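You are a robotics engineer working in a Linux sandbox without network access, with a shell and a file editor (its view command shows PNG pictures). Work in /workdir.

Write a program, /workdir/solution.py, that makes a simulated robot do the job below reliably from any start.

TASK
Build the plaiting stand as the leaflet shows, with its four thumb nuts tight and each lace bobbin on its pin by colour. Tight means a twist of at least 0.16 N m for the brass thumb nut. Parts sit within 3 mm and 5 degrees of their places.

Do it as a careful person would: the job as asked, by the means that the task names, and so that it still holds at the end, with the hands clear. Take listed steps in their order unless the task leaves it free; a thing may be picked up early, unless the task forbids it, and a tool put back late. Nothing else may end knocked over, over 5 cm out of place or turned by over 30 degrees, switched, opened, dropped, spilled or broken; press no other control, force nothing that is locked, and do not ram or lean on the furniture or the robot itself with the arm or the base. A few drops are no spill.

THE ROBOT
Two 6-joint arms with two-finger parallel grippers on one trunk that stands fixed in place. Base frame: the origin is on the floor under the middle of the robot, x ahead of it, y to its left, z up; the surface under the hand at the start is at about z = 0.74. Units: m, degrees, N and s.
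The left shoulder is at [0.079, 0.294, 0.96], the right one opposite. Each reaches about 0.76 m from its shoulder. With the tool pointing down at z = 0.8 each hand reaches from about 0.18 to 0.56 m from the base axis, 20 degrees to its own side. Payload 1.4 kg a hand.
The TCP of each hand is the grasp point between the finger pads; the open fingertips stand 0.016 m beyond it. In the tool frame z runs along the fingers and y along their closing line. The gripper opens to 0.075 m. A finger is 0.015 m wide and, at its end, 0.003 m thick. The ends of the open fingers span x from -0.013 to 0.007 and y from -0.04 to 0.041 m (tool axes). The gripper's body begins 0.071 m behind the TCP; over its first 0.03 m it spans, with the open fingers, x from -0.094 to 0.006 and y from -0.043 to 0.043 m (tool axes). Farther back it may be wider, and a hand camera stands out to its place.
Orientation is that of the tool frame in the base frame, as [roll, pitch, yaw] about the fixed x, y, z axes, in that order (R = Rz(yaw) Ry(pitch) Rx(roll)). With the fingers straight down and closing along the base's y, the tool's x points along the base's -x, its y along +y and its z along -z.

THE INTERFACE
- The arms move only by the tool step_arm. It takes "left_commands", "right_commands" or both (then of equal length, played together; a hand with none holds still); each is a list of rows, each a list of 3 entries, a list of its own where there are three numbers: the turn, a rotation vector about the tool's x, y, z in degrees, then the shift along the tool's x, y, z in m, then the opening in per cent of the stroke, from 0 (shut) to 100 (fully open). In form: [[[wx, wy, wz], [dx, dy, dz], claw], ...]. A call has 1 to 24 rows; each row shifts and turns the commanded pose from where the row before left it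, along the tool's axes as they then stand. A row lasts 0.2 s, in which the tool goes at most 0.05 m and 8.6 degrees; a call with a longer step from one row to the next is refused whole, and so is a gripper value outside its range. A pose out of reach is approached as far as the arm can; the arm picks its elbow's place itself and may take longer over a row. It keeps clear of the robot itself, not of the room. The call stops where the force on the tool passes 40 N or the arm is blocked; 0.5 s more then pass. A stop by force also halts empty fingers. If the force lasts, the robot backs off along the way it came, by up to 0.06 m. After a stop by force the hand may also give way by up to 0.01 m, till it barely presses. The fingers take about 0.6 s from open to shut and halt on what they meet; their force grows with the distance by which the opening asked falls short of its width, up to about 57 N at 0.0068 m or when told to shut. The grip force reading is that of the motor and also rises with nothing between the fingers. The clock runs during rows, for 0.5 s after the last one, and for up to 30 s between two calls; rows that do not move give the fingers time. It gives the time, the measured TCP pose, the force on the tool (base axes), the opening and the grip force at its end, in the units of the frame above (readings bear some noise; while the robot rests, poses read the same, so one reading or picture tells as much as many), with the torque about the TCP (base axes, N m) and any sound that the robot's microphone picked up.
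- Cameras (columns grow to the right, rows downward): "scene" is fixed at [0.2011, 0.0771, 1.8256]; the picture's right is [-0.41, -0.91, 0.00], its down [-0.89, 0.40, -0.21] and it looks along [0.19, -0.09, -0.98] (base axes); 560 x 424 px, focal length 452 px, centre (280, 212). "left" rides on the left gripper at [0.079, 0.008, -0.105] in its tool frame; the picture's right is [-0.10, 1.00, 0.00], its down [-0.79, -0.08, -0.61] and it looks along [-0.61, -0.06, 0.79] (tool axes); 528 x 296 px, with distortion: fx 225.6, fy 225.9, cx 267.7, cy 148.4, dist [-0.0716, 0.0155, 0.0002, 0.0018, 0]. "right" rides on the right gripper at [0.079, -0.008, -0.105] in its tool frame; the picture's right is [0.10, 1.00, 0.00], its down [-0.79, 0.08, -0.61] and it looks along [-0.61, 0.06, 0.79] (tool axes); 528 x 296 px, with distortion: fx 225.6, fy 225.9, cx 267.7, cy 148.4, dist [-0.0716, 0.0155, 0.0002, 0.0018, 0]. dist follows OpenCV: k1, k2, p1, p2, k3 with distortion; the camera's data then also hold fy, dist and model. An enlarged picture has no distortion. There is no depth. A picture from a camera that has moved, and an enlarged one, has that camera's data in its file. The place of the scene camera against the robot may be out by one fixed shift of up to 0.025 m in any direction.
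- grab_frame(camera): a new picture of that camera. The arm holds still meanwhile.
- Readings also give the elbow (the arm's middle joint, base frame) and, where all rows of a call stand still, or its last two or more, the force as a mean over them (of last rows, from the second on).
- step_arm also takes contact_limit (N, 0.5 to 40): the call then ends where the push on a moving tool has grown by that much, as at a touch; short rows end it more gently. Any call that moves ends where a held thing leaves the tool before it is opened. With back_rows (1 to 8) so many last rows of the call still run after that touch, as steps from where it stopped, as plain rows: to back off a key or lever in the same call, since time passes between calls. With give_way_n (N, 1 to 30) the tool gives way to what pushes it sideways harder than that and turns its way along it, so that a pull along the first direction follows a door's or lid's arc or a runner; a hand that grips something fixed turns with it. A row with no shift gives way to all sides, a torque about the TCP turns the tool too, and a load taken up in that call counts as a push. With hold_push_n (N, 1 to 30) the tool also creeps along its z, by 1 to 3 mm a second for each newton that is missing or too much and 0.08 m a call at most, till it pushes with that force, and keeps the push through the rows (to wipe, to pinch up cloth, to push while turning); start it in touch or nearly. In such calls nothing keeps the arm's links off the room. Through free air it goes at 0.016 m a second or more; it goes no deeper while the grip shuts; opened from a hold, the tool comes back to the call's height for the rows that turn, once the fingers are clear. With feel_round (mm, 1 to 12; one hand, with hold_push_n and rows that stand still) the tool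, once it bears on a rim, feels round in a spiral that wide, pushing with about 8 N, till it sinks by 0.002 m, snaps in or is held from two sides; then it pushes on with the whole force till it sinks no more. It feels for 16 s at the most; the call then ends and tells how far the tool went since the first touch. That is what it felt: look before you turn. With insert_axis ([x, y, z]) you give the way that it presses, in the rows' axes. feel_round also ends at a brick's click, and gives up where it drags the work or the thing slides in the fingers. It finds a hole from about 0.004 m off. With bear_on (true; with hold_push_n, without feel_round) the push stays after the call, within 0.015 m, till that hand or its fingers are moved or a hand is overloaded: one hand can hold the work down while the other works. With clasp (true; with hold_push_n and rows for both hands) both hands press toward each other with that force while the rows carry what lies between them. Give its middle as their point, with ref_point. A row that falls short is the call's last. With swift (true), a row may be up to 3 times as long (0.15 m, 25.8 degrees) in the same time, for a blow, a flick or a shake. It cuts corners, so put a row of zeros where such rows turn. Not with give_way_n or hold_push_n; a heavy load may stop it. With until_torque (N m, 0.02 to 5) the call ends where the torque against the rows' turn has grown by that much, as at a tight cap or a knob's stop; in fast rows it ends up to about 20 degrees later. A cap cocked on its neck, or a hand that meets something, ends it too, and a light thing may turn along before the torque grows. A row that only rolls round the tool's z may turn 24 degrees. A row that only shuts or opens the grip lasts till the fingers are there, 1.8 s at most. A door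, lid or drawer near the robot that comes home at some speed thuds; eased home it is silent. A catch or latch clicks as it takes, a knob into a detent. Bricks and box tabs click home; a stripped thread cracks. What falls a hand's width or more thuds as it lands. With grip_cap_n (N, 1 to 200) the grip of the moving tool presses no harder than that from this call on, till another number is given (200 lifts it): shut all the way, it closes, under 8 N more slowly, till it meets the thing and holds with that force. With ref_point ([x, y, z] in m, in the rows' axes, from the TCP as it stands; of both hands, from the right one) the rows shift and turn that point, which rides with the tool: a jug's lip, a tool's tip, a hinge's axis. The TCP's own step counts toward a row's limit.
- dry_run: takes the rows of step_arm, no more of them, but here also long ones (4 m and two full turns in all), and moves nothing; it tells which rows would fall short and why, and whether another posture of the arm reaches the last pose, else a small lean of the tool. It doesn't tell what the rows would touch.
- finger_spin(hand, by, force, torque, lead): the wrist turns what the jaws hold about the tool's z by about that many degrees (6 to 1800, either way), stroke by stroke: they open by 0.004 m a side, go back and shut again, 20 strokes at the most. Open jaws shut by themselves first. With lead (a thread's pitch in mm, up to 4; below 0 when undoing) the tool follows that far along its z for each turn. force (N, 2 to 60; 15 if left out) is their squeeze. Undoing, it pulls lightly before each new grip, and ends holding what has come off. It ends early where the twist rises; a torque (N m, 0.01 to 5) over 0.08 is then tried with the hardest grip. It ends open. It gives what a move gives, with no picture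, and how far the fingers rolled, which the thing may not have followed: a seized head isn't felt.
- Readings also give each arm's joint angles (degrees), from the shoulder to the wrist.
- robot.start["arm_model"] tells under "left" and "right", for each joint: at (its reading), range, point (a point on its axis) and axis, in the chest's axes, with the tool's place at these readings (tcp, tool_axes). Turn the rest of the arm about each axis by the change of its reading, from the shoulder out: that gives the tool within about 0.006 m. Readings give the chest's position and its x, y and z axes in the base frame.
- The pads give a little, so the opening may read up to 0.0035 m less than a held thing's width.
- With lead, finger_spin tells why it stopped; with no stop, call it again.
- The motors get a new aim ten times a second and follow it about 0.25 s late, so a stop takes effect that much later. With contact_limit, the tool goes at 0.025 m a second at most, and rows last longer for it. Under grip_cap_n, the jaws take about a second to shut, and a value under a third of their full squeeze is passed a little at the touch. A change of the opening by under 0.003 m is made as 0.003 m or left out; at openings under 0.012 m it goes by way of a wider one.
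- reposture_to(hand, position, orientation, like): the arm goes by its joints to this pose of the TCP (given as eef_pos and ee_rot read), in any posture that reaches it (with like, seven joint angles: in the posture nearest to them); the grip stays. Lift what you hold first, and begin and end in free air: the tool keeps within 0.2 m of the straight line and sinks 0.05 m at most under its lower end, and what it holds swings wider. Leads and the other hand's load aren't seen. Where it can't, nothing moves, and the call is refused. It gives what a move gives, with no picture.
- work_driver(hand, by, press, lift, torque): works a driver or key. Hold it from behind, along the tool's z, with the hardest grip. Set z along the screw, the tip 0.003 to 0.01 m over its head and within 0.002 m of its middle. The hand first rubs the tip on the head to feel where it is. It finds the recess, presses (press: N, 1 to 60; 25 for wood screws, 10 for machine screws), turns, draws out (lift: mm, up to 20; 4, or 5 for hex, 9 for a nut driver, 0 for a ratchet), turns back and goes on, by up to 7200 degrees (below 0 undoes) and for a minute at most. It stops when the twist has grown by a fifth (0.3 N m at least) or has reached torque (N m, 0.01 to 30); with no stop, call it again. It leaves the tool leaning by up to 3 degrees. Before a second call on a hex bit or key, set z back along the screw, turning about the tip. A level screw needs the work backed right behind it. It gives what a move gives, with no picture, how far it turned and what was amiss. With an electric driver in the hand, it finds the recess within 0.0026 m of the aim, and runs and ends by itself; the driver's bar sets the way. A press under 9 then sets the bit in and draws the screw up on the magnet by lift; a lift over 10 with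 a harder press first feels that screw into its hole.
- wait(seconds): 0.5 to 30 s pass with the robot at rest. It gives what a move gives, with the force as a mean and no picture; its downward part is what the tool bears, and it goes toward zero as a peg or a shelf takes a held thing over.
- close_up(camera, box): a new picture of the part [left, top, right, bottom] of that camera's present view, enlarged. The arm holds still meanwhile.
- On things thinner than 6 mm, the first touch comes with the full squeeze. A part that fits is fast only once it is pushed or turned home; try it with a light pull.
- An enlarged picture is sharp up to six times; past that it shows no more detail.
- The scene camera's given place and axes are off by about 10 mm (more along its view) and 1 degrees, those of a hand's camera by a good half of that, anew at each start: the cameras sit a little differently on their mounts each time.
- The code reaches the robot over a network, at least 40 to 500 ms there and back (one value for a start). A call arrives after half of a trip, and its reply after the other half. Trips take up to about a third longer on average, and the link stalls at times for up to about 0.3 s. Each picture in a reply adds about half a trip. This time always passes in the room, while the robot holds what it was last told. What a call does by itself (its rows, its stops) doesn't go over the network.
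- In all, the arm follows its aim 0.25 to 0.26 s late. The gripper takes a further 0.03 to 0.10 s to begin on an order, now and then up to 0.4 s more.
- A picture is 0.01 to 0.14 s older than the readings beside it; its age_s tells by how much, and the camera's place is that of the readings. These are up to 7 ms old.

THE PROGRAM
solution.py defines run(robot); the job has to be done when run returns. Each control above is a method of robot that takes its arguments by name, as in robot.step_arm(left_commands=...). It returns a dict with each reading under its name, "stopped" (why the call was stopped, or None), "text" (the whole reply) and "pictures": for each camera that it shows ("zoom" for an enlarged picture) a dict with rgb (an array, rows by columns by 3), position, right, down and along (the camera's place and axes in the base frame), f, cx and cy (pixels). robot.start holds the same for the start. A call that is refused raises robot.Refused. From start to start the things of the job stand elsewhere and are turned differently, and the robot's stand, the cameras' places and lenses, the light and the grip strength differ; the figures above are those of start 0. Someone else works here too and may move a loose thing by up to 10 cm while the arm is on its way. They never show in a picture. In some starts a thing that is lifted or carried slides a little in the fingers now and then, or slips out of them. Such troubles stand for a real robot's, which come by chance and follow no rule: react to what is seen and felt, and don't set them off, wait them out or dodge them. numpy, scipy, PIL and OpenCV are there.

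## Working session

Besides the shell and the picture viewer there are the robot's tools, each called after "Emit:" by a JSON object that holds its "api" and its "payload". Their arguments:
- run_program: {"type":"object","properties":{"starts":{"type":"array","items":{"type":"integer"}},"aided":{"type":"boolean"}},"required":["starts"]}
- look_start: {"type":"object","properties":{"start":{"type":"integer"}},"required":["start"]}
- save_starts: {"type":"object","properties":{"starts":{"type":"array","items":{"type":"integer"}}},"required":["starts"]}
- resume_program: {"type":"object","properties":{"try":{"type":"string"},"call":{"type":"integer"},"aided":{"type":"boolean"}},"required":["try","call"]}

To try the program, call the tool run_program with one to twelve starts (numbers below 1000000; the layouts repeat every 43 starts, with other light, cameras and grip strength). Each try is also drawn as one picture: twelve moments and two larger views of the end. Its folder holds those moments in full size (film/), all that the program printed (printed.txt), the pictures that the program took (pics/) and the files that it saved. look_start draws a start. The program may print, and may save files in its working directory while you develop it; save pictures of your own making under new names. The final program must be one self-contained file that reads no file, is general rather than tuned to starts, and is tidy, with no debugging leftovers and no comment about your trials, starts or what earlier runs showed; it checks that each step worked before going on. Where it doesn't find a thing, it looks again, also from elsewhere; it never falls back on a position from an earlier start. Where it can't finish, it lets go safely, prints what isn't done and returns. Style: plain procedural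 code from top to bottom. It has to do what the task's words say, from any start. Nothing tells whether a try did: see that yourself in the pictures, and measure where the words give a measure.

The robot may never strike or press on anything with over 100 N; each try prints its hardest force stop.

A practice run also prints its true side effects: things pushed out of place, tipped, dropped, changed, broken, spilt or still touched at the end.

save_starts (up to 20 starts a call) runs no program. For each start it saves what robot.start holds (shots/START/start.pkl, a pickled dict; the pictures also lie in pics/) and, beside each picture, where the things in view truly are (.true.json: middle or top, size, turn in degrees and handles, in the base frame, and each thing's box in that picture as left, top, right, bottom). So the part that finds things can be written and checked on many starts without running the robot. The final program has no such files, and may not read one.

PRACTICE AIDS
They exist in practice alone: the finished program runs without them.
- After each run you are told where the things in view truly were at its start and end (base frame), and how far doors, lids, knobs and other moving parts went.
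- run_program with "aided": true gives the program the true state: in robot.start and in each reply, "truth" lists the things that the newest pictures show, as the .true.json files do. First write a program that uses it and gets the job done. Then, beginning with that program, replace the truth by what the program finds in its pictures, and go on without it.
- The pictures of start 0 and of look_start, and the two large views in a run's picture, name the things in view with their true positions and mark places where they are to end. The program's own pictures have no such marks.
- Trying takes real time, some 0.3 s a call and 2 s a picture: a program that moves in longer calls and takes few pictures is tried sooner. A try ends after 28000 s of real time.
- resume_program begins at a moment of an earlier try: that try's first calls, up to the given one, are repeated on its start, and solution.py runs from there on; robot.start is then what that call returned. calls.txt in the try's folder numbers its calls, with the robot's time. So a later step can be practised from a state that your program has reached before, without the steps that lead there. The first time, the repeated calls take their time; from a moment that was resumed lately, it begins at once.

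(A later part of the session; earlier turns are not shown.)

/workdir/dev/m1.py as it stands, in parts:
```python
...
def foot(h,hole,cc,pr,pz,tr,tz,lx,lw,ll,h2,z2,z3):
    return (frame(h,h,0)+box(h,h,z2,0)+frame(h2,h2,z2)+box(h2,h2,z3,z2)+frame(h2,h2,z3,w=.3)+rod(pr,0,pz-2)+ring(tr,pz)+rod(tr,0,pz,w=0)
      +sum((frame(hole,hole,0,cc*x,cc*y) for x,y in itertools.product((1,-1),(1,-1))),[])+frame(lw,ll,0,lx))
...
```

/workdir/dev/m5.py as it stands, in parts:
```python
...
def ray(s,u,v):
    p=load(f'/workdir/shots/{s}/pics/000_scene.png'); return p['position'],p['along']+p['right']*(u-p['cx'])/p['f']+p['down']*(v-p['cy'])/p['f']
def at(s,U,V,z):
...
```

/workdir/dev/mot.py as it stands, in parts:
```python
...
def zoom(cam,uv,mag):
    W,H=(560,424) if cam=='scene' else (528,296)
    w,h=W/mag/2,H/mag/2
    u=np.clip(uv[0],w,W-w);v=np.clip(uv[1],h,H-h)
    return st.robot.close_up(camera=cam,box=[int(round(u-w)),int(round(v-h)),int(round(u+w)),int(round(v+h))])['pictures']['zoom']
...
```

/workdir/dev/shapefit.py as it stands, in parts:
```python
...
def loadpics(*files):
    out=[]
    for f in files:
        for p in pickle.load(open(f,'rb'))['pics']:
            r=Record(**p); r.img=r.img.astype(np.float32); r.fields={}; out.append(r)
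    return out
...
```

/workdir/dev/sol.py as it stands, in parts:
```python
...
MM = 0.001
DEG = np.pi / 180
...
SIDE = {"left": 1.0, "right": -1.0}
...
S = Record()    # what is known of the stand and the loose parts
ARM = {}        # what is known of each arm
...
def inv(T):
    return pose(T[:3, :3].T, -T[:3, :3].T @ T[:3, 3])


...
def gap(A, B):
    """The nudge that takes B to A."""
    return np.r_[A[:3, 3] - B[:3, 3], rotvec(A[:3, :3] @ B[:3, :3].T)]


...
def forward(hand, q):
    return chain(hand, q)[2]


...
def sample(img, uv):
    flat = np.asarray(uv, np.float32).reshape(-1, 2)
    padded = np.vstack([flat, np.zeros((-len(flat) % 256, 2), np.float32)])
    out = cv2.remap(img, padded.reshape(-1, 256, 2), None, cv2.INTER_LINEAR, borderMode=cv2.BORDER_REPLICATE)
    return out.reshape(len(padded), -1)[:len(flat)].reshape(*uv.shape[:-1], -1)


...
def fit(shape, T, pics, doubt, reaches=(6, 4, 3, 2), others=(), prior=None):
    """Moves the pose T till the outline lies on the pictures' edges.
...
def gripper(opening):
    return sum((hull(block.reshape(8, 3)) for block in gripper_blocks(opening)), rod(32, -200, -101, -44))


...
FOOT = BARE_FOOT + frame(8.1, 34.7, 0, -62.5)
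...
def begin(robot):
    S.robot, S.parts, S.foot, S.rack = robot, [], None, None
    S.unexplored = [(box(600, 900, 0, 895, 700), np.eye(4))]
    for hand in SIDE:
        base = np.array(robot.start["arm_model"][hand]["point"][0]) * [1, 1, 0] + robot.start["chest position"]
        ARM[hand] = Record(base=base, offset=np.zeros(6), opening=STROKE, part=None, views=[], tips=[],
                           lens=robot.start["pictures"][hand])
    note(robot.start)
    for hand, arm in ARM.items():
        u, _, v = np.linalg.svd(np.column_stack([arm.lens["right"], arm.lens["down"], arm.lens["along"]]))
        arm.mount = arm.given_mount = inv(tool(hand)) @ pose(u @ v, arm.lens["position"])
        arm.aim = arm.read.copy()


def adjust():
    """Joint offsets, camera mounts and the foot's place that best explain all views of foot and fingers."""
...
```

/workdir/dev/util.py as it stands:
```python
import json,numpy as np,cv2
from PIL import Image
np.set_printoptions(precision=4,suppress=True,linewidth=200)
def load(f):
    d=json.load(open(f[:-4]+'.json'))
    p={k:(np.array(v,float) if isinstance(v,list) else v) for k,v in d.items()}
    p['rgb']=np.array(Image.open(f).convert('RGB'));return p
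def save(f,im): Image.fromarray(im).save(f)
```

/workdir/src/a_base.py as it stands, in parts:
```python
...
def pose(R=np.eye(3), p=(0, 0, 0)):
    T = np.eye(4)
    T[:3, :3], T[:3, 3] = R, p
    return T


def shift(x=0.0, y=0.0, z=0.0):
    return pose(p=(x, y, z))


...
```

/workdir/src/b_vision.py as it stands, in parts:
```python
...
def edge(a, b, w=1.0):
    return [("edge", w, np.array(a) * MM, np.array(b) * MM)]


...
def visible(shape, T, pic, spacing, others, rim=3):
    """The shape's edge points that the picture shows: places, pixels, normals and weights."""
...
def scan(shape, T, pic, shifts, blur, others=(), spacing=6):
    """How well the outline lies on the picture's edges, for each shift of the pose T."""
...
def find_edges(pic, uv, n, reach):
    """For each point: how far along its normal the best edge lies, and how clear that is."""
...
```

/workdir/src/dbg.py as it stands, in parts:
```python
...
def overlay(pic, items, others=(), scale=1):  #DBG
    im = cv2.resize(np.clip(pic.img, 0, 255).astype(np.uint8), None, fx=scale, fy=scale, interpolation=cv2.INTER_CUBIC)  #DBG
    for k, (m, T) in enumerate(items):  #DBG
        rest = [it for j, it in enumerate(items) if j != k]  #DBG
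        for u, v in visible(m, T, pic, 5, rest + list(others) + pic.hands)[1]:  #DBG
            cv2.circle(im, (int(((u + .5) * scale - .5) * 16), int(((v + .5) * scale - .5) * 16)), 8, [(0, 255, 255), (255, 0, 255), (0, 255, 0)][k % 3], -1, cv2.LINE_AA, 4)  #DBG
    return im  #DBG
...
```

View /tmp/a.png

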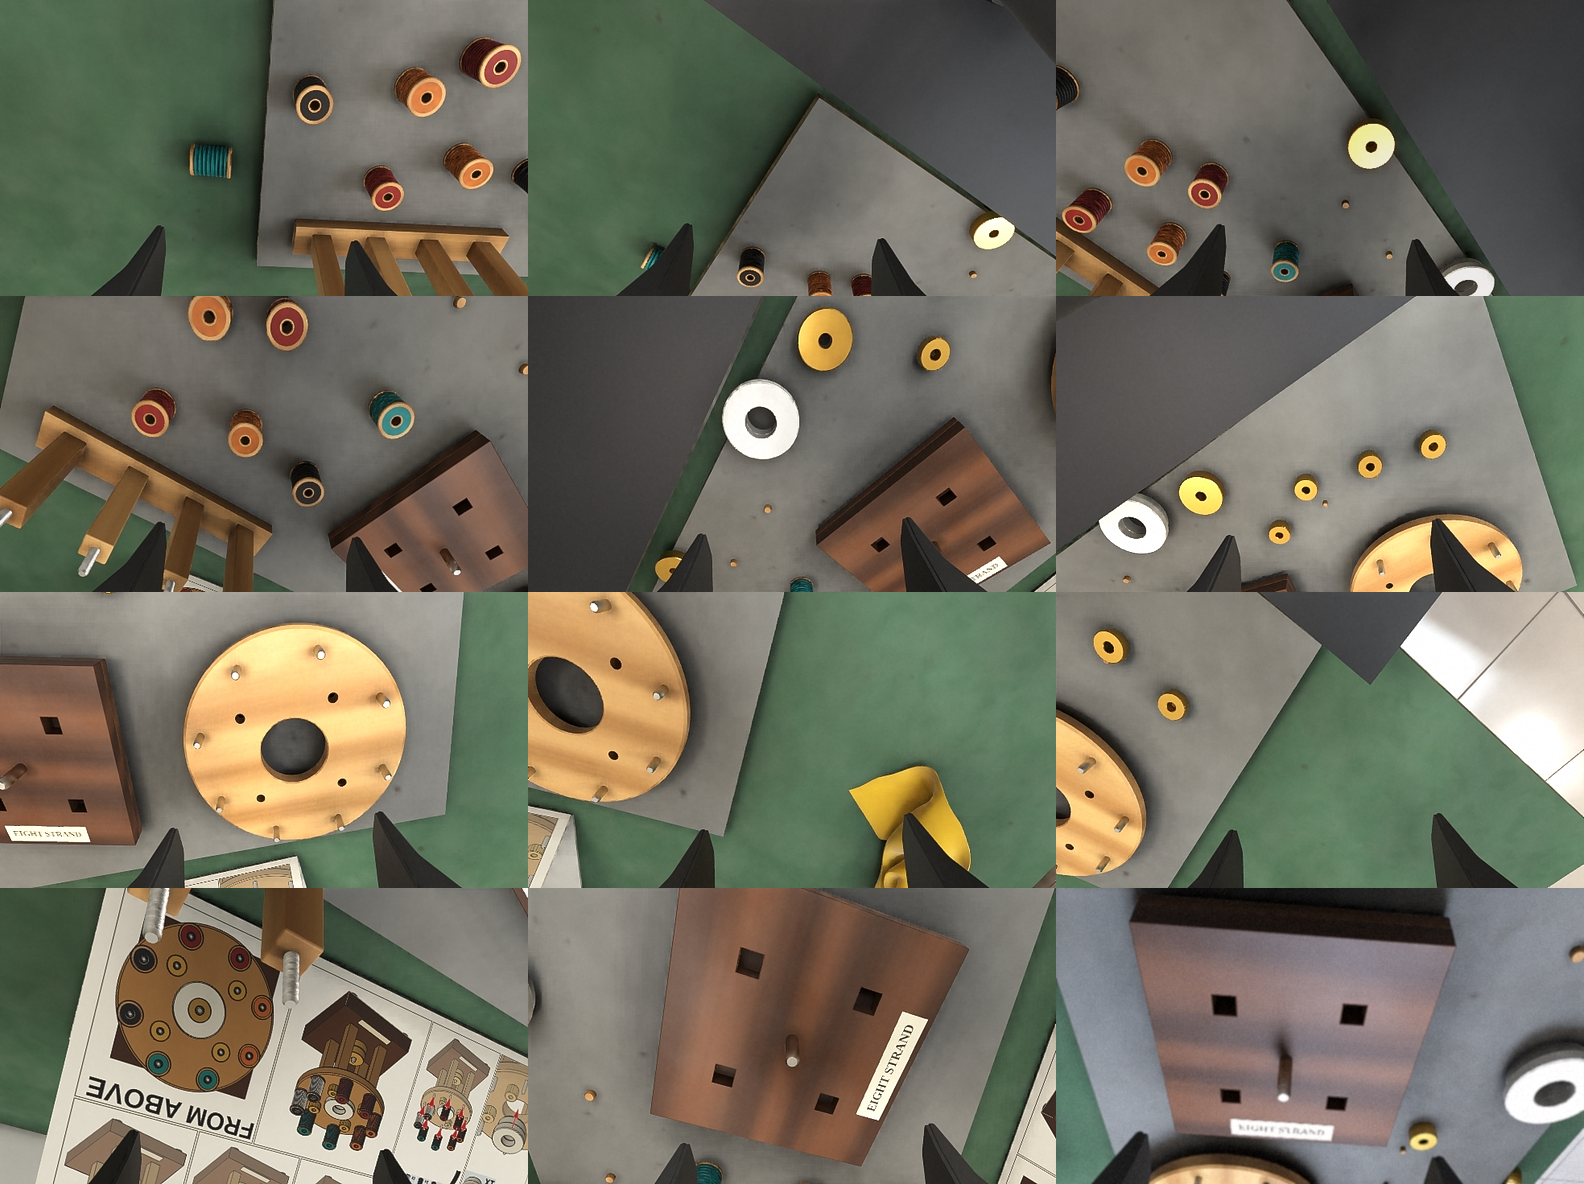

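View /tmp/b.png

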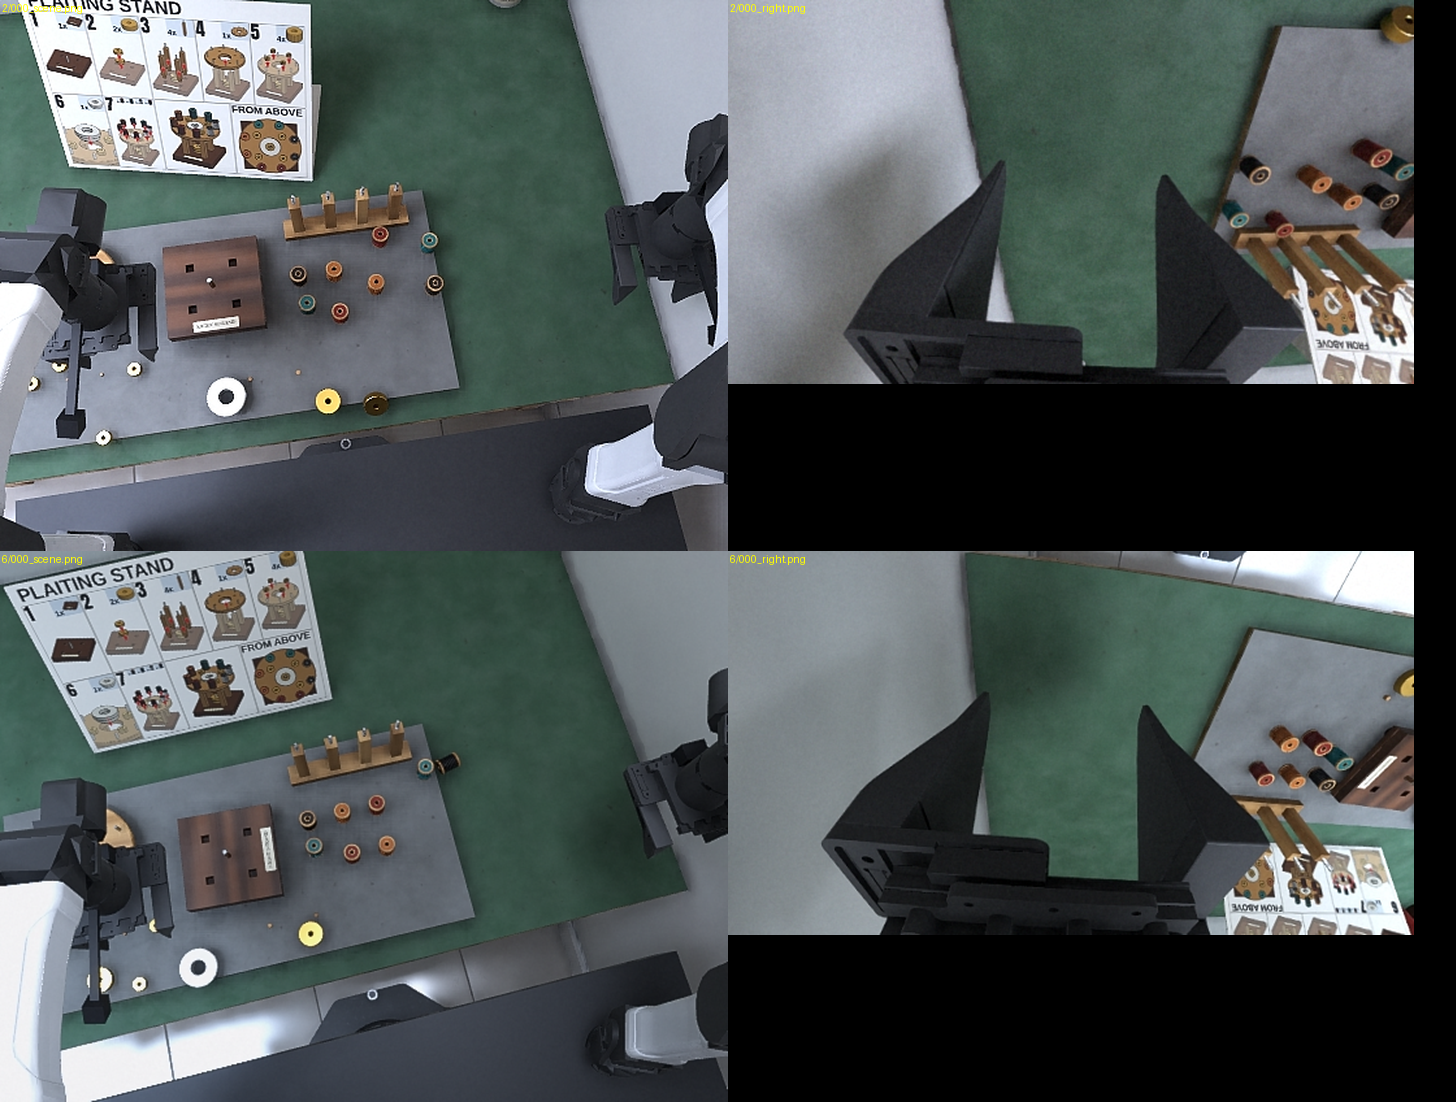

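```bash
cd /workdir/dev; cat > m6.py <<'E'
from shapefit import *
for s in (3,11,19):
    pics=loadpics(f'/workdir/runs/010_start{s}/dbg/021_survey.pkl')
    sh=edge((0,-400,0),(0,400,0))
    res=[]
    for x in np.arange(0.13,0.2,0.002):
        for z in np.arange(0.78,0.92,0.002):
            res.append((sum(scan(sh,shift(x,0,z),p,np.zeros((1,3)),2.0,p.hands)[0] for p in pics),x,z))
    res.sort(reverse=True); print(s,[np.round(r,3).tolist() for r in res[:3]],[p.eye[:3,3].round(2).tolist() for p in pics if p.eye[0,3]<0.3])
from util import load
import pickle
for s,pts in ((2,[(570,5),(680,385)]),(6,[(563,5),(687,338)])):
    p=load(f'/workdir/shots/{s}/pics/000_scene.png')
    for u,v in pts:
        d=p['along']+p['right']*(u/1.3-p['cx'])/p['f']+p['down']*(v/1.3-p['cy'])/p['f']; print(s,p['position']+d*(0.74-p['position'][2])/d[2])
E
python3 m6.py
```

```text
3 [[2.77, 0.16, 0.852], [2.735, 0.16, 0.85], [2.717, 0.16, 0.854]] [[0.28, -0.32, 1.06], [0.13, -0.37, 1.06], [0.16, -0.21, 1.06], [0.17, 0.18, 1.06], [0.13, 0.33, 1.06], [0.29, 0.29, 1.06], [0.29, 0.42, 1.06], [0.13, 0.38, 1.06]]
11 [[3.064, 0.156, 0.848], [3.041, 0.156, 0.846], [2.966, 0.16, 0.824]] [[0.29, -0.39, 1.06], [0.13, -0.36, 1.06], [0.13, -0.28, 1.06], [0.29, -0.26, 1.06], [0.18, -0.14, 1.06], [0.15, 0.24, 1.06], [0.28, 0.34, 1.06], [0.12, 0.32, 1.06]]
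19 [[2.348, 0.194, 0.894], [2.317, 0.194, 0.896], [2.279, 0.194, 0.892]] [[0.18, -0.32, 1.03], [0.21, -0.2, 1.03], [0.22, 0.15, 1.03], [0.19, 0.28, 1.03], [0.19, 0.39, 1.03]]
2 [ 0.9295 -0.5222  0.74  ]
2 [ 0.2036 -0.5169  0.74  ]
6 [ 0.8989 -0.5636  0.74  ]
6 [ 0.25   -0.5614  0.74  ]
```

```bash
cd /workdir/dev; cat > m7.py <<'E'
from shapefit import *
ims=[]
for f in ('010_start3/dbg/009_foot','010_start3/dbg/018_foot','010_start4/dbg/013_foot','010_start4/dbg/011_foot'):
    f='/workdir/runs/'+f+'.pkl'; d=pickle.load(open(f,'rb')); p=loadpics(f)[0]; sh,T=d['items'][0]
    X,uv,n,W=visible(sh,T,p,4,p.hands); off,cl=find_edges(p,uv,n,2)
    im=cv2.resize(p.img.astype(np.uint8),None,fx=1.7,fy=1.7,interpolation=cv2.INTER_CUBIC)
    for (u,v),o,c in zip(uv,off,cl): cv2.circle(im,(int(((u+.5)*1.7-.5)*16),int(((v+.5)*1.7-.5)*16)),14,(255,0,0) if abs(o)>.7 else (255,255,0) if c<.6 else (0,255,255),-1,cv2.LINE_AA,4)
    ims.append(im); print(np.mean(cl),np.mean(np.exp(-.5*off**2)))
cv2.imwrite('/tmp/a.png',np.vstack([np.hstack(ims[:2]),np.hstack(ims[2:])])[...,::-1])
E
python3 m7.py
```

```text
0.7980551 0.8831278392108411
0.8575261 0.9124519981667842
0.9081554 0.8282765811563819
0.9191586 0.8531143205828705
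```

View /tmp/a.png

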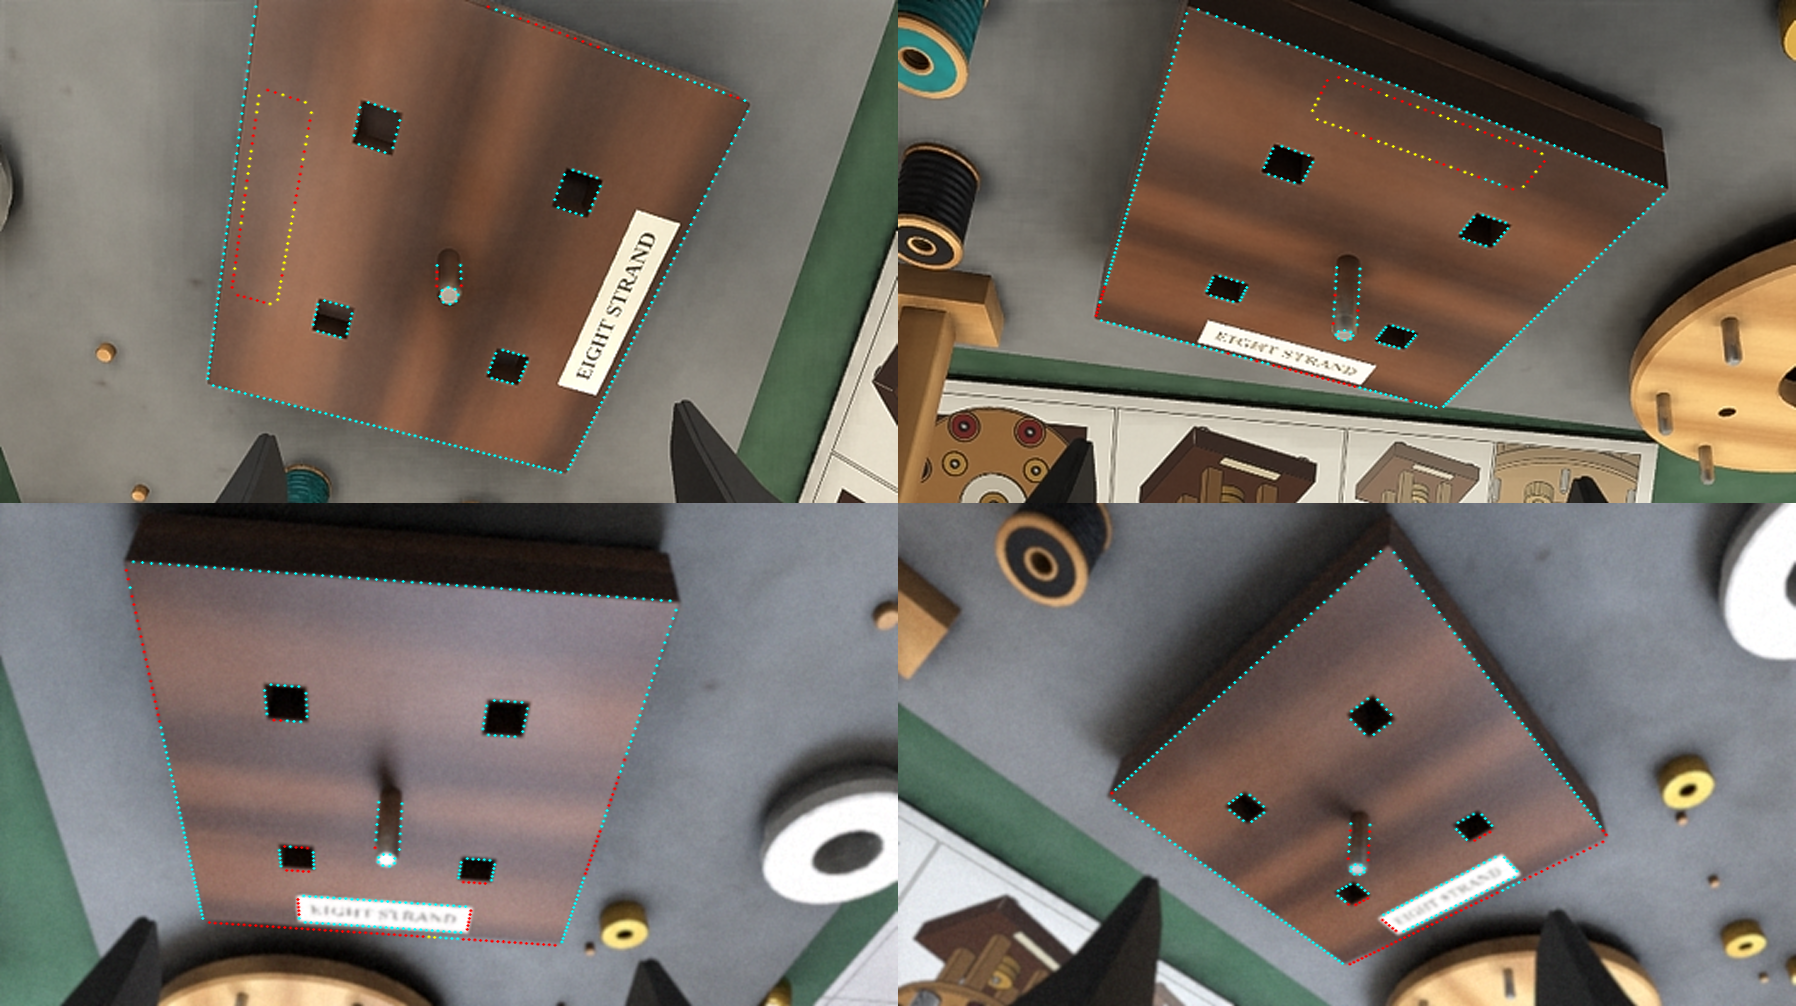

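```bash
cd /workdir/dev; cat > m8.py <<'E'
from shapefit import *
import sol,glob
def make(gam):
    def find_edges(pic, uv, n, reach):
        k = np.arange(-int(reach) - 3, int(reach) + 4)
        along = np.array([-1.5, 0, 1.5])[:, None] * np.column_stack([n[:, 1], -n[:, 0]])[:, None, None]
        P = sample(pic.img, uv[:, None, None] + k[:, None, None] * n[:, None, None] + along).mean(2)
        level=P.mean((1,2))
        P = level[:,None,None]/gam*(P/(level[:,None,None]+1))**gam
        g = np.linalg.norm(2 * (P[:, 3:-1] - P[:, 1:-3]) + P[:, 4:] - P[:, :-4], axis=2) / 8
        k, a, b, c = k[3:-3], g[:, :-2], g[:, 1:-1], g[:, 2:]
        score = np.where((b >= a) & (b > c), np.sqrt(b) * np.exp(-(k / reach) ** 2), 0)
        i, j = np.arange(len(uv)), score.argmax(1)
        a, b, c = a[i, j], b[i, j], c[i, j]
        clear = b * b / (b * b + (1.5 + 0.02 * level) ** 2)
        return k[j] + np.clip(0.5 * (a - c) / np.minimum(a - 2 * b + c, -1e-6), -0.5, 0.5), clear * (score[i, j] > 0)
    return find_edges
for s in (4,7,11,19):
  fs=sorted(glob.glob(f'/workdir/runs/010_start{s}/dbg/*_foot.pkl'))
  st=pickle.load(open(f'/workdir/shots/{s}/start.pkl','rb')); keep,arms=pickle.load(open(glob.glob(f'/workdir/runs/010_start{s}/ck/*')[0],'rb'))
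  for gam in (1,1.6,2.2):
    sol.find_edges=make(gam); begin(Record(start=st)); S.foot=keep['foot']; qs=[]
    for f in fs:
        p=loadpics(f)[0]; a=arms[p.hand]; p.eye=forward(p.hand,p.read+a.offset)@a.mount; 
        T0=pickle.load(open(f,'rb')); T0=p.eye@inv(T0['pics'][0]['eye'])@T0['items'][0][1]
        p.hands=[(gripper(.075),forward(p.hand,p.read+a.offset))]
        T,q=fit(FOOT,T0,[p],[10,10,10,3,3,3],(4,3,2,2,2),prior=keep['foot']); qs.append(q); ARM[p.hand].views.append((p.read,inv(p.eye)@T))
    for h in SIDE: ARM[h].tips=arms[h].tips
    adjust(); adjust()
    print(s,gam,np.round([np.mean(qs[:7]),np.mean(qs[7:])],3),S.foot[:2,3],[np.sqrt(np.mean([(gap(forward(h,r+ARM[h].offset)@ARM[h].mount@X,S.foot)/np.repeat([MM,DEG],3))**2 for r,X in ARM[h].views],0)).round(2).tolist() for h in SIDE])
E
python3 m8.py
```

```text
4 1 [0.92 0.83] [0.4781 0.0855] [[0.46, 0.81, 0.87, 0.17, 0.08, 0.11], [5.77, 3.4, 6.48, 0.67, 0.92, 0.14]]
4 1.6 [0.918 0.848] [0.4781 0.0855] [[0.46, 0.81, 0.86, 0.18, 0.08, 0.11], [5.72, 3.35, 6.51, 0.63, 0.91, 0.13]]
4 2.2 [0.912 0.842] [0.4781 0.0857] [[0.46, 0.8, 0.85, 0.19, 0.08, 0.1], [5.7, 3.34, 6.53, 0.6, 0.89, 0.13]]
7 1 [0.93  0.936] [0.5328 0.0189] [[0.64, 1.28, 0.6, 0.09, 0.1, 0.1], [0.46, 0.51, 0.54, 0.05, 0.08, 0.04]]
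7 1.6 [0.934 0.934] [0.5327 0.019 ] [[0.62, 1.27, 0.61, 0.09, 0.1, 0.1], [0.43, 0.5, 0.56, 0.05, 0.08, 0.05]]
7 2.2 [0.931 0.925] [0.5326 0.019 ] [[0.61, 1.26, 0.62, 0.09, 0.1, 0.1], [0.41, 0.49, 0.58, 0.06, 0.09, 0.05]]
11 1 [0.892 0.89 ] [ 0.3897 -0.0355] [[0.92, 1.5, 1.1, 0.14, 0.27, 0.26], [0.62, 1.01, 0.82, 0.12, 0.17, 0.22]]
11 1.6 [0.897 0.892] [ 0.3895 -0.0354] [[0.91, 1.48, 1.05, 0.14, 0.28, 0.26], [0.64, 1.01, 0.85, 0.11, 0.17, 0.21]]
11 2.2 [0.894 0.882] [ 0.3893 -0.0354] [[0.9, 1.44, 1.03, 0.14, 0.29, 0.25], [0.65, 1.0, 0.86, 0.11, 0.19, 0.21]]
19 1 [0.915 0.913] [0.4423 0.0622] [[0.75, 0.71, 0.59, 0.1, 0.05, 0.14], [0.64, 0.82, 0.62, 0.06, 0.09, 0.09]]
19 1.6 [0.912 0.922] [0.4422 0.0621] [[0.77, 0.7, 0.59, 0.1, 0.05, 0.13], [0.61, 0.84, 0.64, 0.06, 0.1, 0.09]]
19 2.2 [0.905 0.915] [0.4421 0.062 ] [[0.78, 0.68, 0.59, 0.11, 0.05, 0.13], [0.61, 0.85, 0.66, 0.06, 0.12, 0.09]]
```

```bash
cd /workdir/dev; cat > m9.py <<'E'
from shapefit import *
import glob
s=4
fs=sorted(glob.glob(f'/workdir/runs/010_start{s}/dbg/*_foot.pkl'))
keep,arms=pickle.load(open(glob.glob(f'/workdir/runs/010_start{s}/ck/*')[0],'rb')); ARM.update(arms)
for h in ('right',):
    a=arms[h]
    for r,X in a.views: print(r.round(1),(gap(forward(h,r+a.offset)@a.mount@X,keep['foot'])/np.repeat([MM,DEG],3)).round(1),forward(h,r+a.offset)[:3,3].round(3))
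E
python3 m9.py; sed -n 18,36p /workdir/runs/010_start4/calls.txt; ls /workdir/runs/010_start4/pics | head -40 | tr '\n' ' '; grep -h -o '"age_s": [0-9.]*' /workdir/runs/010_start4/pics/*.json | tr '\n' ' '
```

```text
[42.2 39.8 59.9 60.1 89.6 -0.4] [-1.4  0.1 -2.1  0.1  0.2  0.3] [0.412 0.014 0.932]
[ 33.   55.9  25.8  80.1  73.  -51.6] [14.3  6.9 13.   1.7 -2.2 -0. ] [ 0.484 -0.011  0.954]
[ 24.8  39.4  61.4  60.1  61.1 -58.2] [ -4.7  -5.2 -10.8  -0.4   1.   -0.1] [ 0.484 -0.056  0.936]
[42.2 15.7 99.7 32.6 88.2  1.7] [-0.2  0.6  0.3  0.1  0.1  0. ] [ 0.369 -0.017  0.927]
[ 59.1  36.5  64.8  59.6 114.8  59.8] [-1.5  1.8  2.4 -0.1 -0.1  0. ] [0.338 0.088 0.94 ]
[ 52.7  53.3  31.6  79.5 105.9  55.2] [ 0.4 -0.7  0.3 -0.2  0.1 -0.2] [0.374 0.088 0.949]
[42.8 33.7 64.6 58.5 89.6  2.4] [ 1.6 -1.6  0.2  0.3  0.1 -0. ] [0.4   0.013 0.958]
18 21.1 s close_up
19 23.8 s step_arm
20 24.0 s close_up
21 27.7 s step_arm
22 32.4 s step_arm
23 32.5 s close_up
24 33.0 s close_up
25 35.9 s step_arm
26 36.0 s close_up
27 37.4 s close_up
28 39.6 s step_arm
29 39.7 s close_up
30 41.3 s close_up
31 44.0 s step_arm
32 44.2 s close_up
33 49.0 s step_arm
34 49.1 s close_up
35 51.6 s step_arm
36 51.7 s close_up
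000_left.json 000_left.png 000_right.json 000_right.png 000_scene.json 000_scene.png 003_zoom.json 003_zoom.png 006_zoom.json 006_zoom.png 007_zoom.json 007_zoom.png 009_zoom.json 009_zoom.png 010_zoom.json 010_zoom.png 013_zoom.json 013_zoom.png 014_zoom.json 014_zoom.png 016_zoom.json 016_zoom.png 019_zoom.json 019_zoom.png 021_zoom.json 021_zoom.png 024_zoom.json 024_zoom.png 028_zoom.json 028_zoom.png 029_zoom.json 029_zoom.png 031_zoom.json 031_zoom.png 032_zoom.json 032_zoom.png 035_zoom.json 035_zoom.png 036_zoom.json 036_zoom.png "age_s": 0.099 "age_s": 0.083 "age_s": 0.08 "age_s": 0.089 "age_s": 0.086 "age_s": 0.088 "age_s": 0.081 "age_s": 0.09 "age_s": 0.108 "age_s": 0.107 "age_s": 0.082 "age_s": 0.08 "age_s": 0.081 "age_s": 0.094 "age_s": 0.109 "age_s": 0.085 "age_s": 0.107 "age_s": 0.097 "age_s": 0.081 "age_s": 0.104 "age_s": 0.106 "age_s": 0.077 "age_s": 0.083 "age_s": 0.089 "age_s": 0.087 "age_s": 0.1 "age_s": 0.092 "age_s": 0.083 "age_s": 0.089 "age_s": 0.093 "age_s": 0.103 "age_s": 0.093 "age_s": 0.108 "age_s": 0.077 
```

```bash
cd /workdir/dev; cat > m9.py <<'E'
from shapefit import *
import glob,json
for s in (4,11):
  keep,arms=pickle.load(open(glob.glob(f'/workdir/runs/010_start{s}/ck/*')[0],'rb')); ARM.update(arms)
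  js=[json.load(open(f)) for f in sorted(glob.glob(f'/workdir/runs/010_start{s}/pics/*zoom.json'))]
  for h in SIDE:
    a=arms[h]
    for r,X in a.views:
        E=forward(h,r)@a.given_mount
        d=min((np.array(j['position'])-E[:3,3] for j in js),key=length)
        print(s,h,r.round(0),(gap(forward(h,r+a.offset)@a.mount@X,keep['foot'])/np.repeat([MM,DEG],3)).round(1),(d/MM).round(1))
E
python3 m9.py; ls /workdir/runs/010_start4/pics | wc -l
```

```text
4 left [29. 28. 72. 70. 90. -0.] [ 0.4  0.8  0.4 -0.1  0.1  0. ] [-0.1  0.7 -0.4]
4 left [27. 31. 71. 66. 90. -0.] [ 0.3  0.9 -0.  -0.1  0.1  0.1] [ 0.2  0.6 -0.2]
4 left [31. 39. 60. 72. 97. 47.] [-0.6 -1.6  0.4  0.4  0.  -0.1] [ 0.4 -0.1 -0.1]
4 left [ 50.  18.  91.  58. 118.  65.] [-0.9 -0.5  1.3  0.   0.   0. ] [ 0.9 -0.6 -0.7]
4 left [27. 14. 96. 50. 91.  0.] [ 0.3  0.7 -0.4 -0.1  0.   0.1] [ 0.   0.6 -0.4]
4 left [  4.  16.  94.  56.  63. -65.] [ 0.1  0.3 -1.8 -0.1 -0.   0.1] [ 0.5  1.3 -0.6]
4 left [ 23.  34.  63.  74.  82. -50.] [ 0.5 -0.1 -0.3 -0.2 -0.1 -0.1] [ 0.5  1.2 -0.3]
4 left [27. 30. 70. 69. 90. -0.] [-0.2 -0.7  0.4 -0.   0.1 -0.2] [ 0.2  0.6 -0.1]
4 right [42. 40. 60. 60. 90. -0.] [-1.4  0.1 -2.1  0.1  0.2  0.3] [1.  0.3 0.8]
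4 right [ 33.  56.  26.  80.  73. -52.] [14.3  6.9 13.   1.7 -2.2 -0. ] [ 0.8  0.2 -0.1]
4 right [ 25.  39.  61.  60.  61. -58.] [ -4.7  -5.2 -10.8  -0.4   1.   -0.1] [-1.3 -0.4 -2.8]
4 right [ 42.  16. 100.  33.  88.   2.] [-0.2  0.6  0.3  0.1  0.1  0. ] [ 0.5  0.5 -0. ]
4 right [ 59.  37.  65.  60. 115.  60.] [-1.5  1.8  2.4 -0.1 -0.1  0. ] [ 0.4  0.2 -0.2]
4 right [ 53.  53.  32.  80. 106.  55.] [ 0.4 -0.7  0.3 -0.2  0.1 -0.2] [0.3 0.2 0.5]
4 right [43. 34. 65. 58. 90.  2.] [ 1.6 -1.6  0.2  0.3  0.1 -0. ] [ 0.6  0.2 -0.3]
11 left [29. 29. 70. 71. 90. -0.] [-0.2  2.9 -2.3  0.5  0.2  0. ] [ 0.2 -0.8  0.5]
11 left [45. 33. 69. 68. 89. -0.] [-0.8 -1.1  0.2 -0.1  0.  -0.2] [ 0.  -1.3  0.4]
11 left [48. 39. 62. 71. 96. 45.] [-1.5 -1.6  0.6  0.   0.2 -0.2] [0.3 0.  0.2]
11 left [ 68.  17.  92.  57. 116.  63.] [ 0.4 -0.9  1.5 -0.3  0.3  0.2] [0.1 0.1 0.7]
11 left [46. 13. 97. 49. 90. -1.] [ 0.8  0.5 -0.2 -0.2 -0.   0.2] [-0.1 -1.3  0.7]
11 left [ 23.  15.  95.  56.  62. -66.] [-0.3  2.2 -2.  -0.   0.2  0.1] [-0.6 -2.4  0.9]
11 left [ 48.  47.  47.  84.  89. -88.] [ 0.  -2.1  1.3 -0.4  0.7 -0.5] [-2.1 -2.4  0. ]
11 left [46. 29. 70. 69. 89. -1.] [ 1.3  0.8  0.5 -0.1 -0.1  0.2] [ 0.2 -1.   0.6]
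11 right [39. 21. 86. 63. 90. -1.] [-0.1  0.7 -0.5  0.2 -0.2  0.1] [-0.2  0.7 -0.2]
11 right [ 41.  38.  62.  79.  90. -45.] [-0.3  0.   1.3 -0.   0.2  0.4] [-0.8  0.3  0. ]
11 right [ 12.   7. 103.  58.  62. -71.] [ 1.2 -2.3 -0.9  0.   0.2 -0.3] [-0.9  0.7  0.5]
11 right [ 39.   1. 109.  49.  90.  -2.] [ 0.5  0.1 -1.1  0.1 -0.1 -0.1] [-0.1  0.5  0.3]
11 right [ 66.   5. 106.  57. 118.  68.] [ 0.1  0.5  0.2  0.1  0.1 -0.1] [0.6 0.1 0.8]
11 right [37. 37. 63. 78. 90. 42.] [-0.7 -0.9 -0.1 -0.2  0.3 -0.1] [ 0.  -0.   0.1]
11 right [39. 38. 60. 79. 90. -1.] [-0.6  0.7  0.8  0.1 -0.   0.3] [-0.6  0.4  0.1]
68
```

```bash
cd /workdir/dev; cat > m9.py <<'E'
from shapefit import *
import glob,json
s=4
keep,arms=pickle.load(open(glob.glob(f'/workdir/runs/010_start{s}/ck/*')[0],'rb')); ARM.update(arms); a=arms['right']
ims=[]
for f in ('013_foot','014_fingers','015_foot','016_fingers'):
    p=loadpics(f'/workdir/runs/010_start4/dbg/{f}.pkl')[0]; T=forward('right',p.read+a.offset); p.eye=T@a.mount; p.hands=[(gripper(.075),T)]
    ims.append(overlay(p,[(FOOT,keep['foot'])],scale=1.5))
cv2.imwrite('/tmp/a.png',np.vstack([np.hstack(ims[:2]),np.hstack(ims[2:])])[...,::-1])
E
python3 m9.py
```

```text
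(no output)
```

View /tmp/a.png

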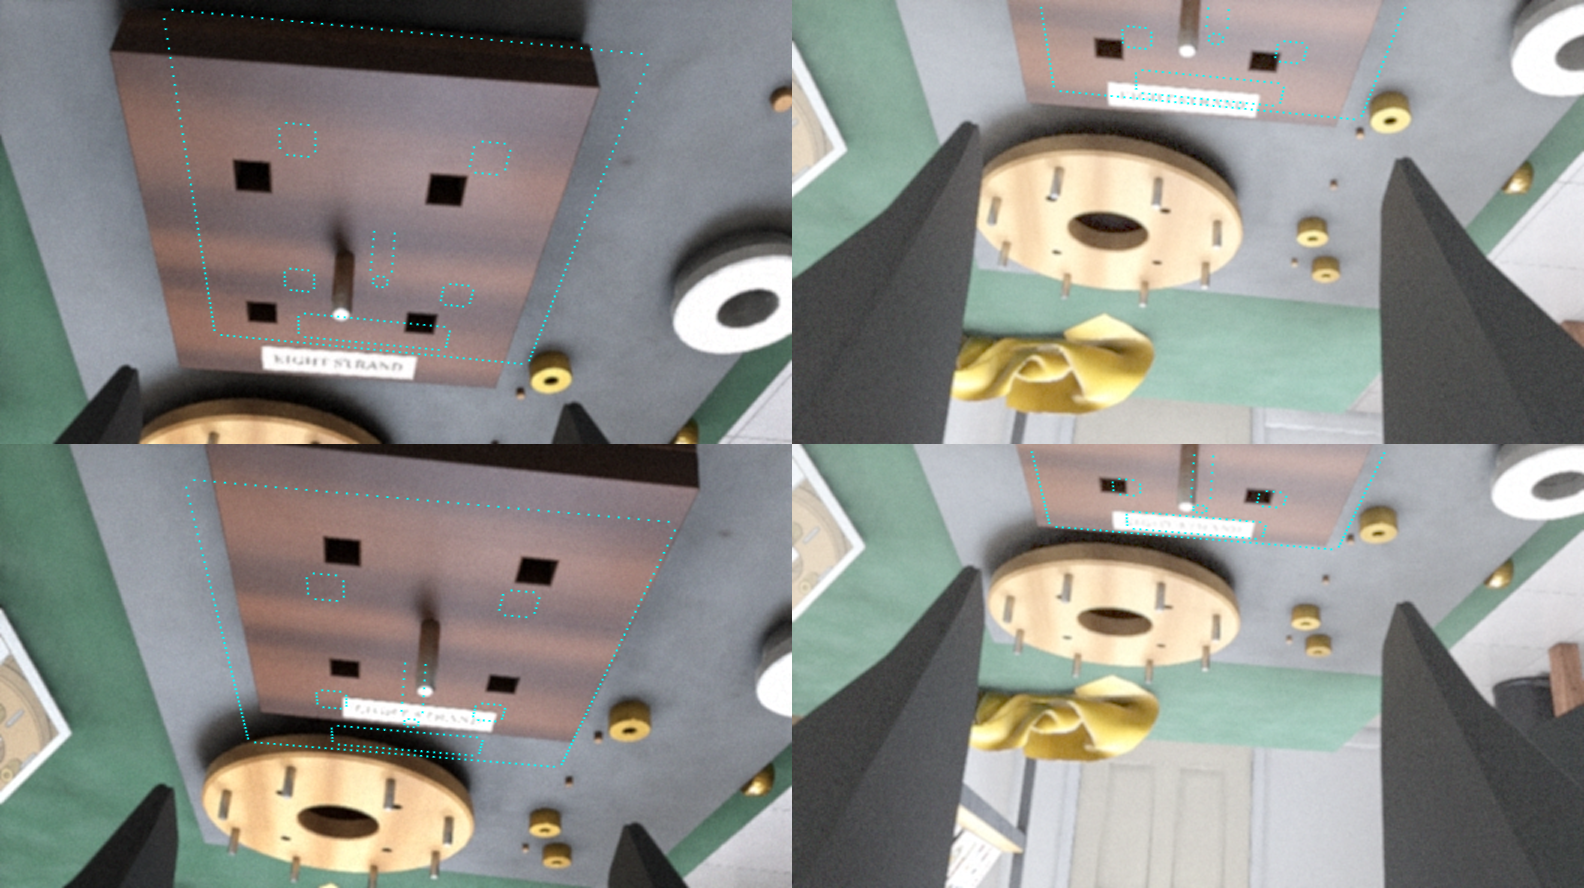

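```bash
cd /workdir/dev; cat > m9.py <<'E'
from shapefit import *
import glob,json
for s in (4,11):
  keep,arms=pickle.load(open(glob.glob(f'/workdir/runs/010_start{s}/ck/*')[0],'rb')); ARM.update(arms)
  js=[json.load(open(f)) for f in sorted(glob.glob(f'/workdir/runs/010_start{s}/pics/*zoom.json'))]
  fs=sorted(glob.glob(f'/workdir/runs/010_start{s}/dbg/*.pkl'))[:20]
  for f,j in zip(fs,js[1:]):
    p=loadpics(f)[0]; a=arms[p.hand]; E=forward(p.hand,p.read)@a.given_mount
    u,_,v=np.linalg.svd(np.column_stack([j['right'],j['down'],j['along']])); J=pose(u@v,j['position'])
    if s==4 or p.hand=='left': print(s,f[-15:],p.hand,(gap(J,E)/np.repeat([MM,DEG],3)).round(1))
E
python3 m9.py
```

```text
4 bg/001_foot.pkl left [ 0.2  0.6 -0.2 -0.  -0.1  0. ]
4 002_fingers.pkl left [ 0.2  0.6 -0.2 -0.  -0.1  0. ]
4 bg/003_foot.pkl left [ 0.4 -0.1 -0.1  0.  -0.  -0. ]
4 004_fingers.pkl left [ 0.4 -0.1 -0.1  0.  -0.  -0.1]
4 bg/005_foot.pkl left [ 0.9 -0.6 -0.7  0.1 -0.1  0. ]
4 006_fingers.pkl left [ 0.9 -0.6 -0.7  0.1 -0.1  0. ]
4 bg/007_foot.pkl left [ 0.   0.6 -0.4  0.  -0.  -0.1]
4 bg/008_foot.pkl left [ 0.5  1.3 -0.6  0.   0.  -0.1]
4 bg/009_foot.pkl left [ 0.5  1.2 -0.3  0.   0.   0. ]
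4 bg/010_foot.pkl left [ 0.2  0.6 -0.1 -0.1 -0.  -0. ]
4 bg/011_foot.pkl right [ 1.   0.3  0.8  0.  -0.3 -0.1]
4 012_fingers.pkl right [ 1.1  0.2  0.8  0.1 -0.3 -0.1]
4 bg/013_foot.pkl right [ 0.8  0.2 -0.1  0.1 -0.1 -0. ]
4 014_fingers.pkl right [ 0.5 -0.7 -6.8 -0.3  1.3  0.4]
4 bg/015_foot.pkl right [-1.3 -0.4 -2.8 -0.2  0.5 -0. ]
4 016_fingers.pkl right [-1.5 -0.5 -3.1 -0.2  0.6 -0. ]
4 bg/017_foot.pkl right [ 0.5  0.5 -0.   0.  -0.  -0.1]
4 bg/018_foot.pkl right [ 0.4  0.2 -0.2  0.   0.1 -0.1]
4 bg/019_foot.pkl right [ 0.3  0.2  0.5  0.1 -0.  -0. ]
4 bg/020_foot.pkl right [ 0.6  0.2 -0.3  0.  -0.   0. ]
11 bg/001_foot.pkl left [-0.1 -1.3  0.4 -0.   0.   0.1]
11 002_fingers.pkl left [ 0.  -1.3  0.4 -0.   0.   0.1]
11 bg/003_foot.pkl left [ 0.5  0.2  0.3  0.  -0.   0. ]
11 004_fingers.pkl left [ 0.3  0.   0.2  0.  -0.  -0. ]
11 bg/005_foot.pkl left [ 0.1  0.1  0.8 -0.1 -0.  -0. ]
11 006_fingers.pkl left [ 0.1  0.1  0.7 -0.1 -0.  -0. ]
11 bg/007_foot.pkl left [-0.1 -1.3  0.7 -0.   0.   0. ]
11 bg/008_foot.pkl left [-0.6 -2.4  0.9  0.  -0.   0. ]
11 bg/009_foot.pkl left [-2.1 -2.4  0.   0.  -0.  -0. ]
11 bg/010_foot.pkl left [ 0.2 -1.   0.6  0.   0.   0. ]
```

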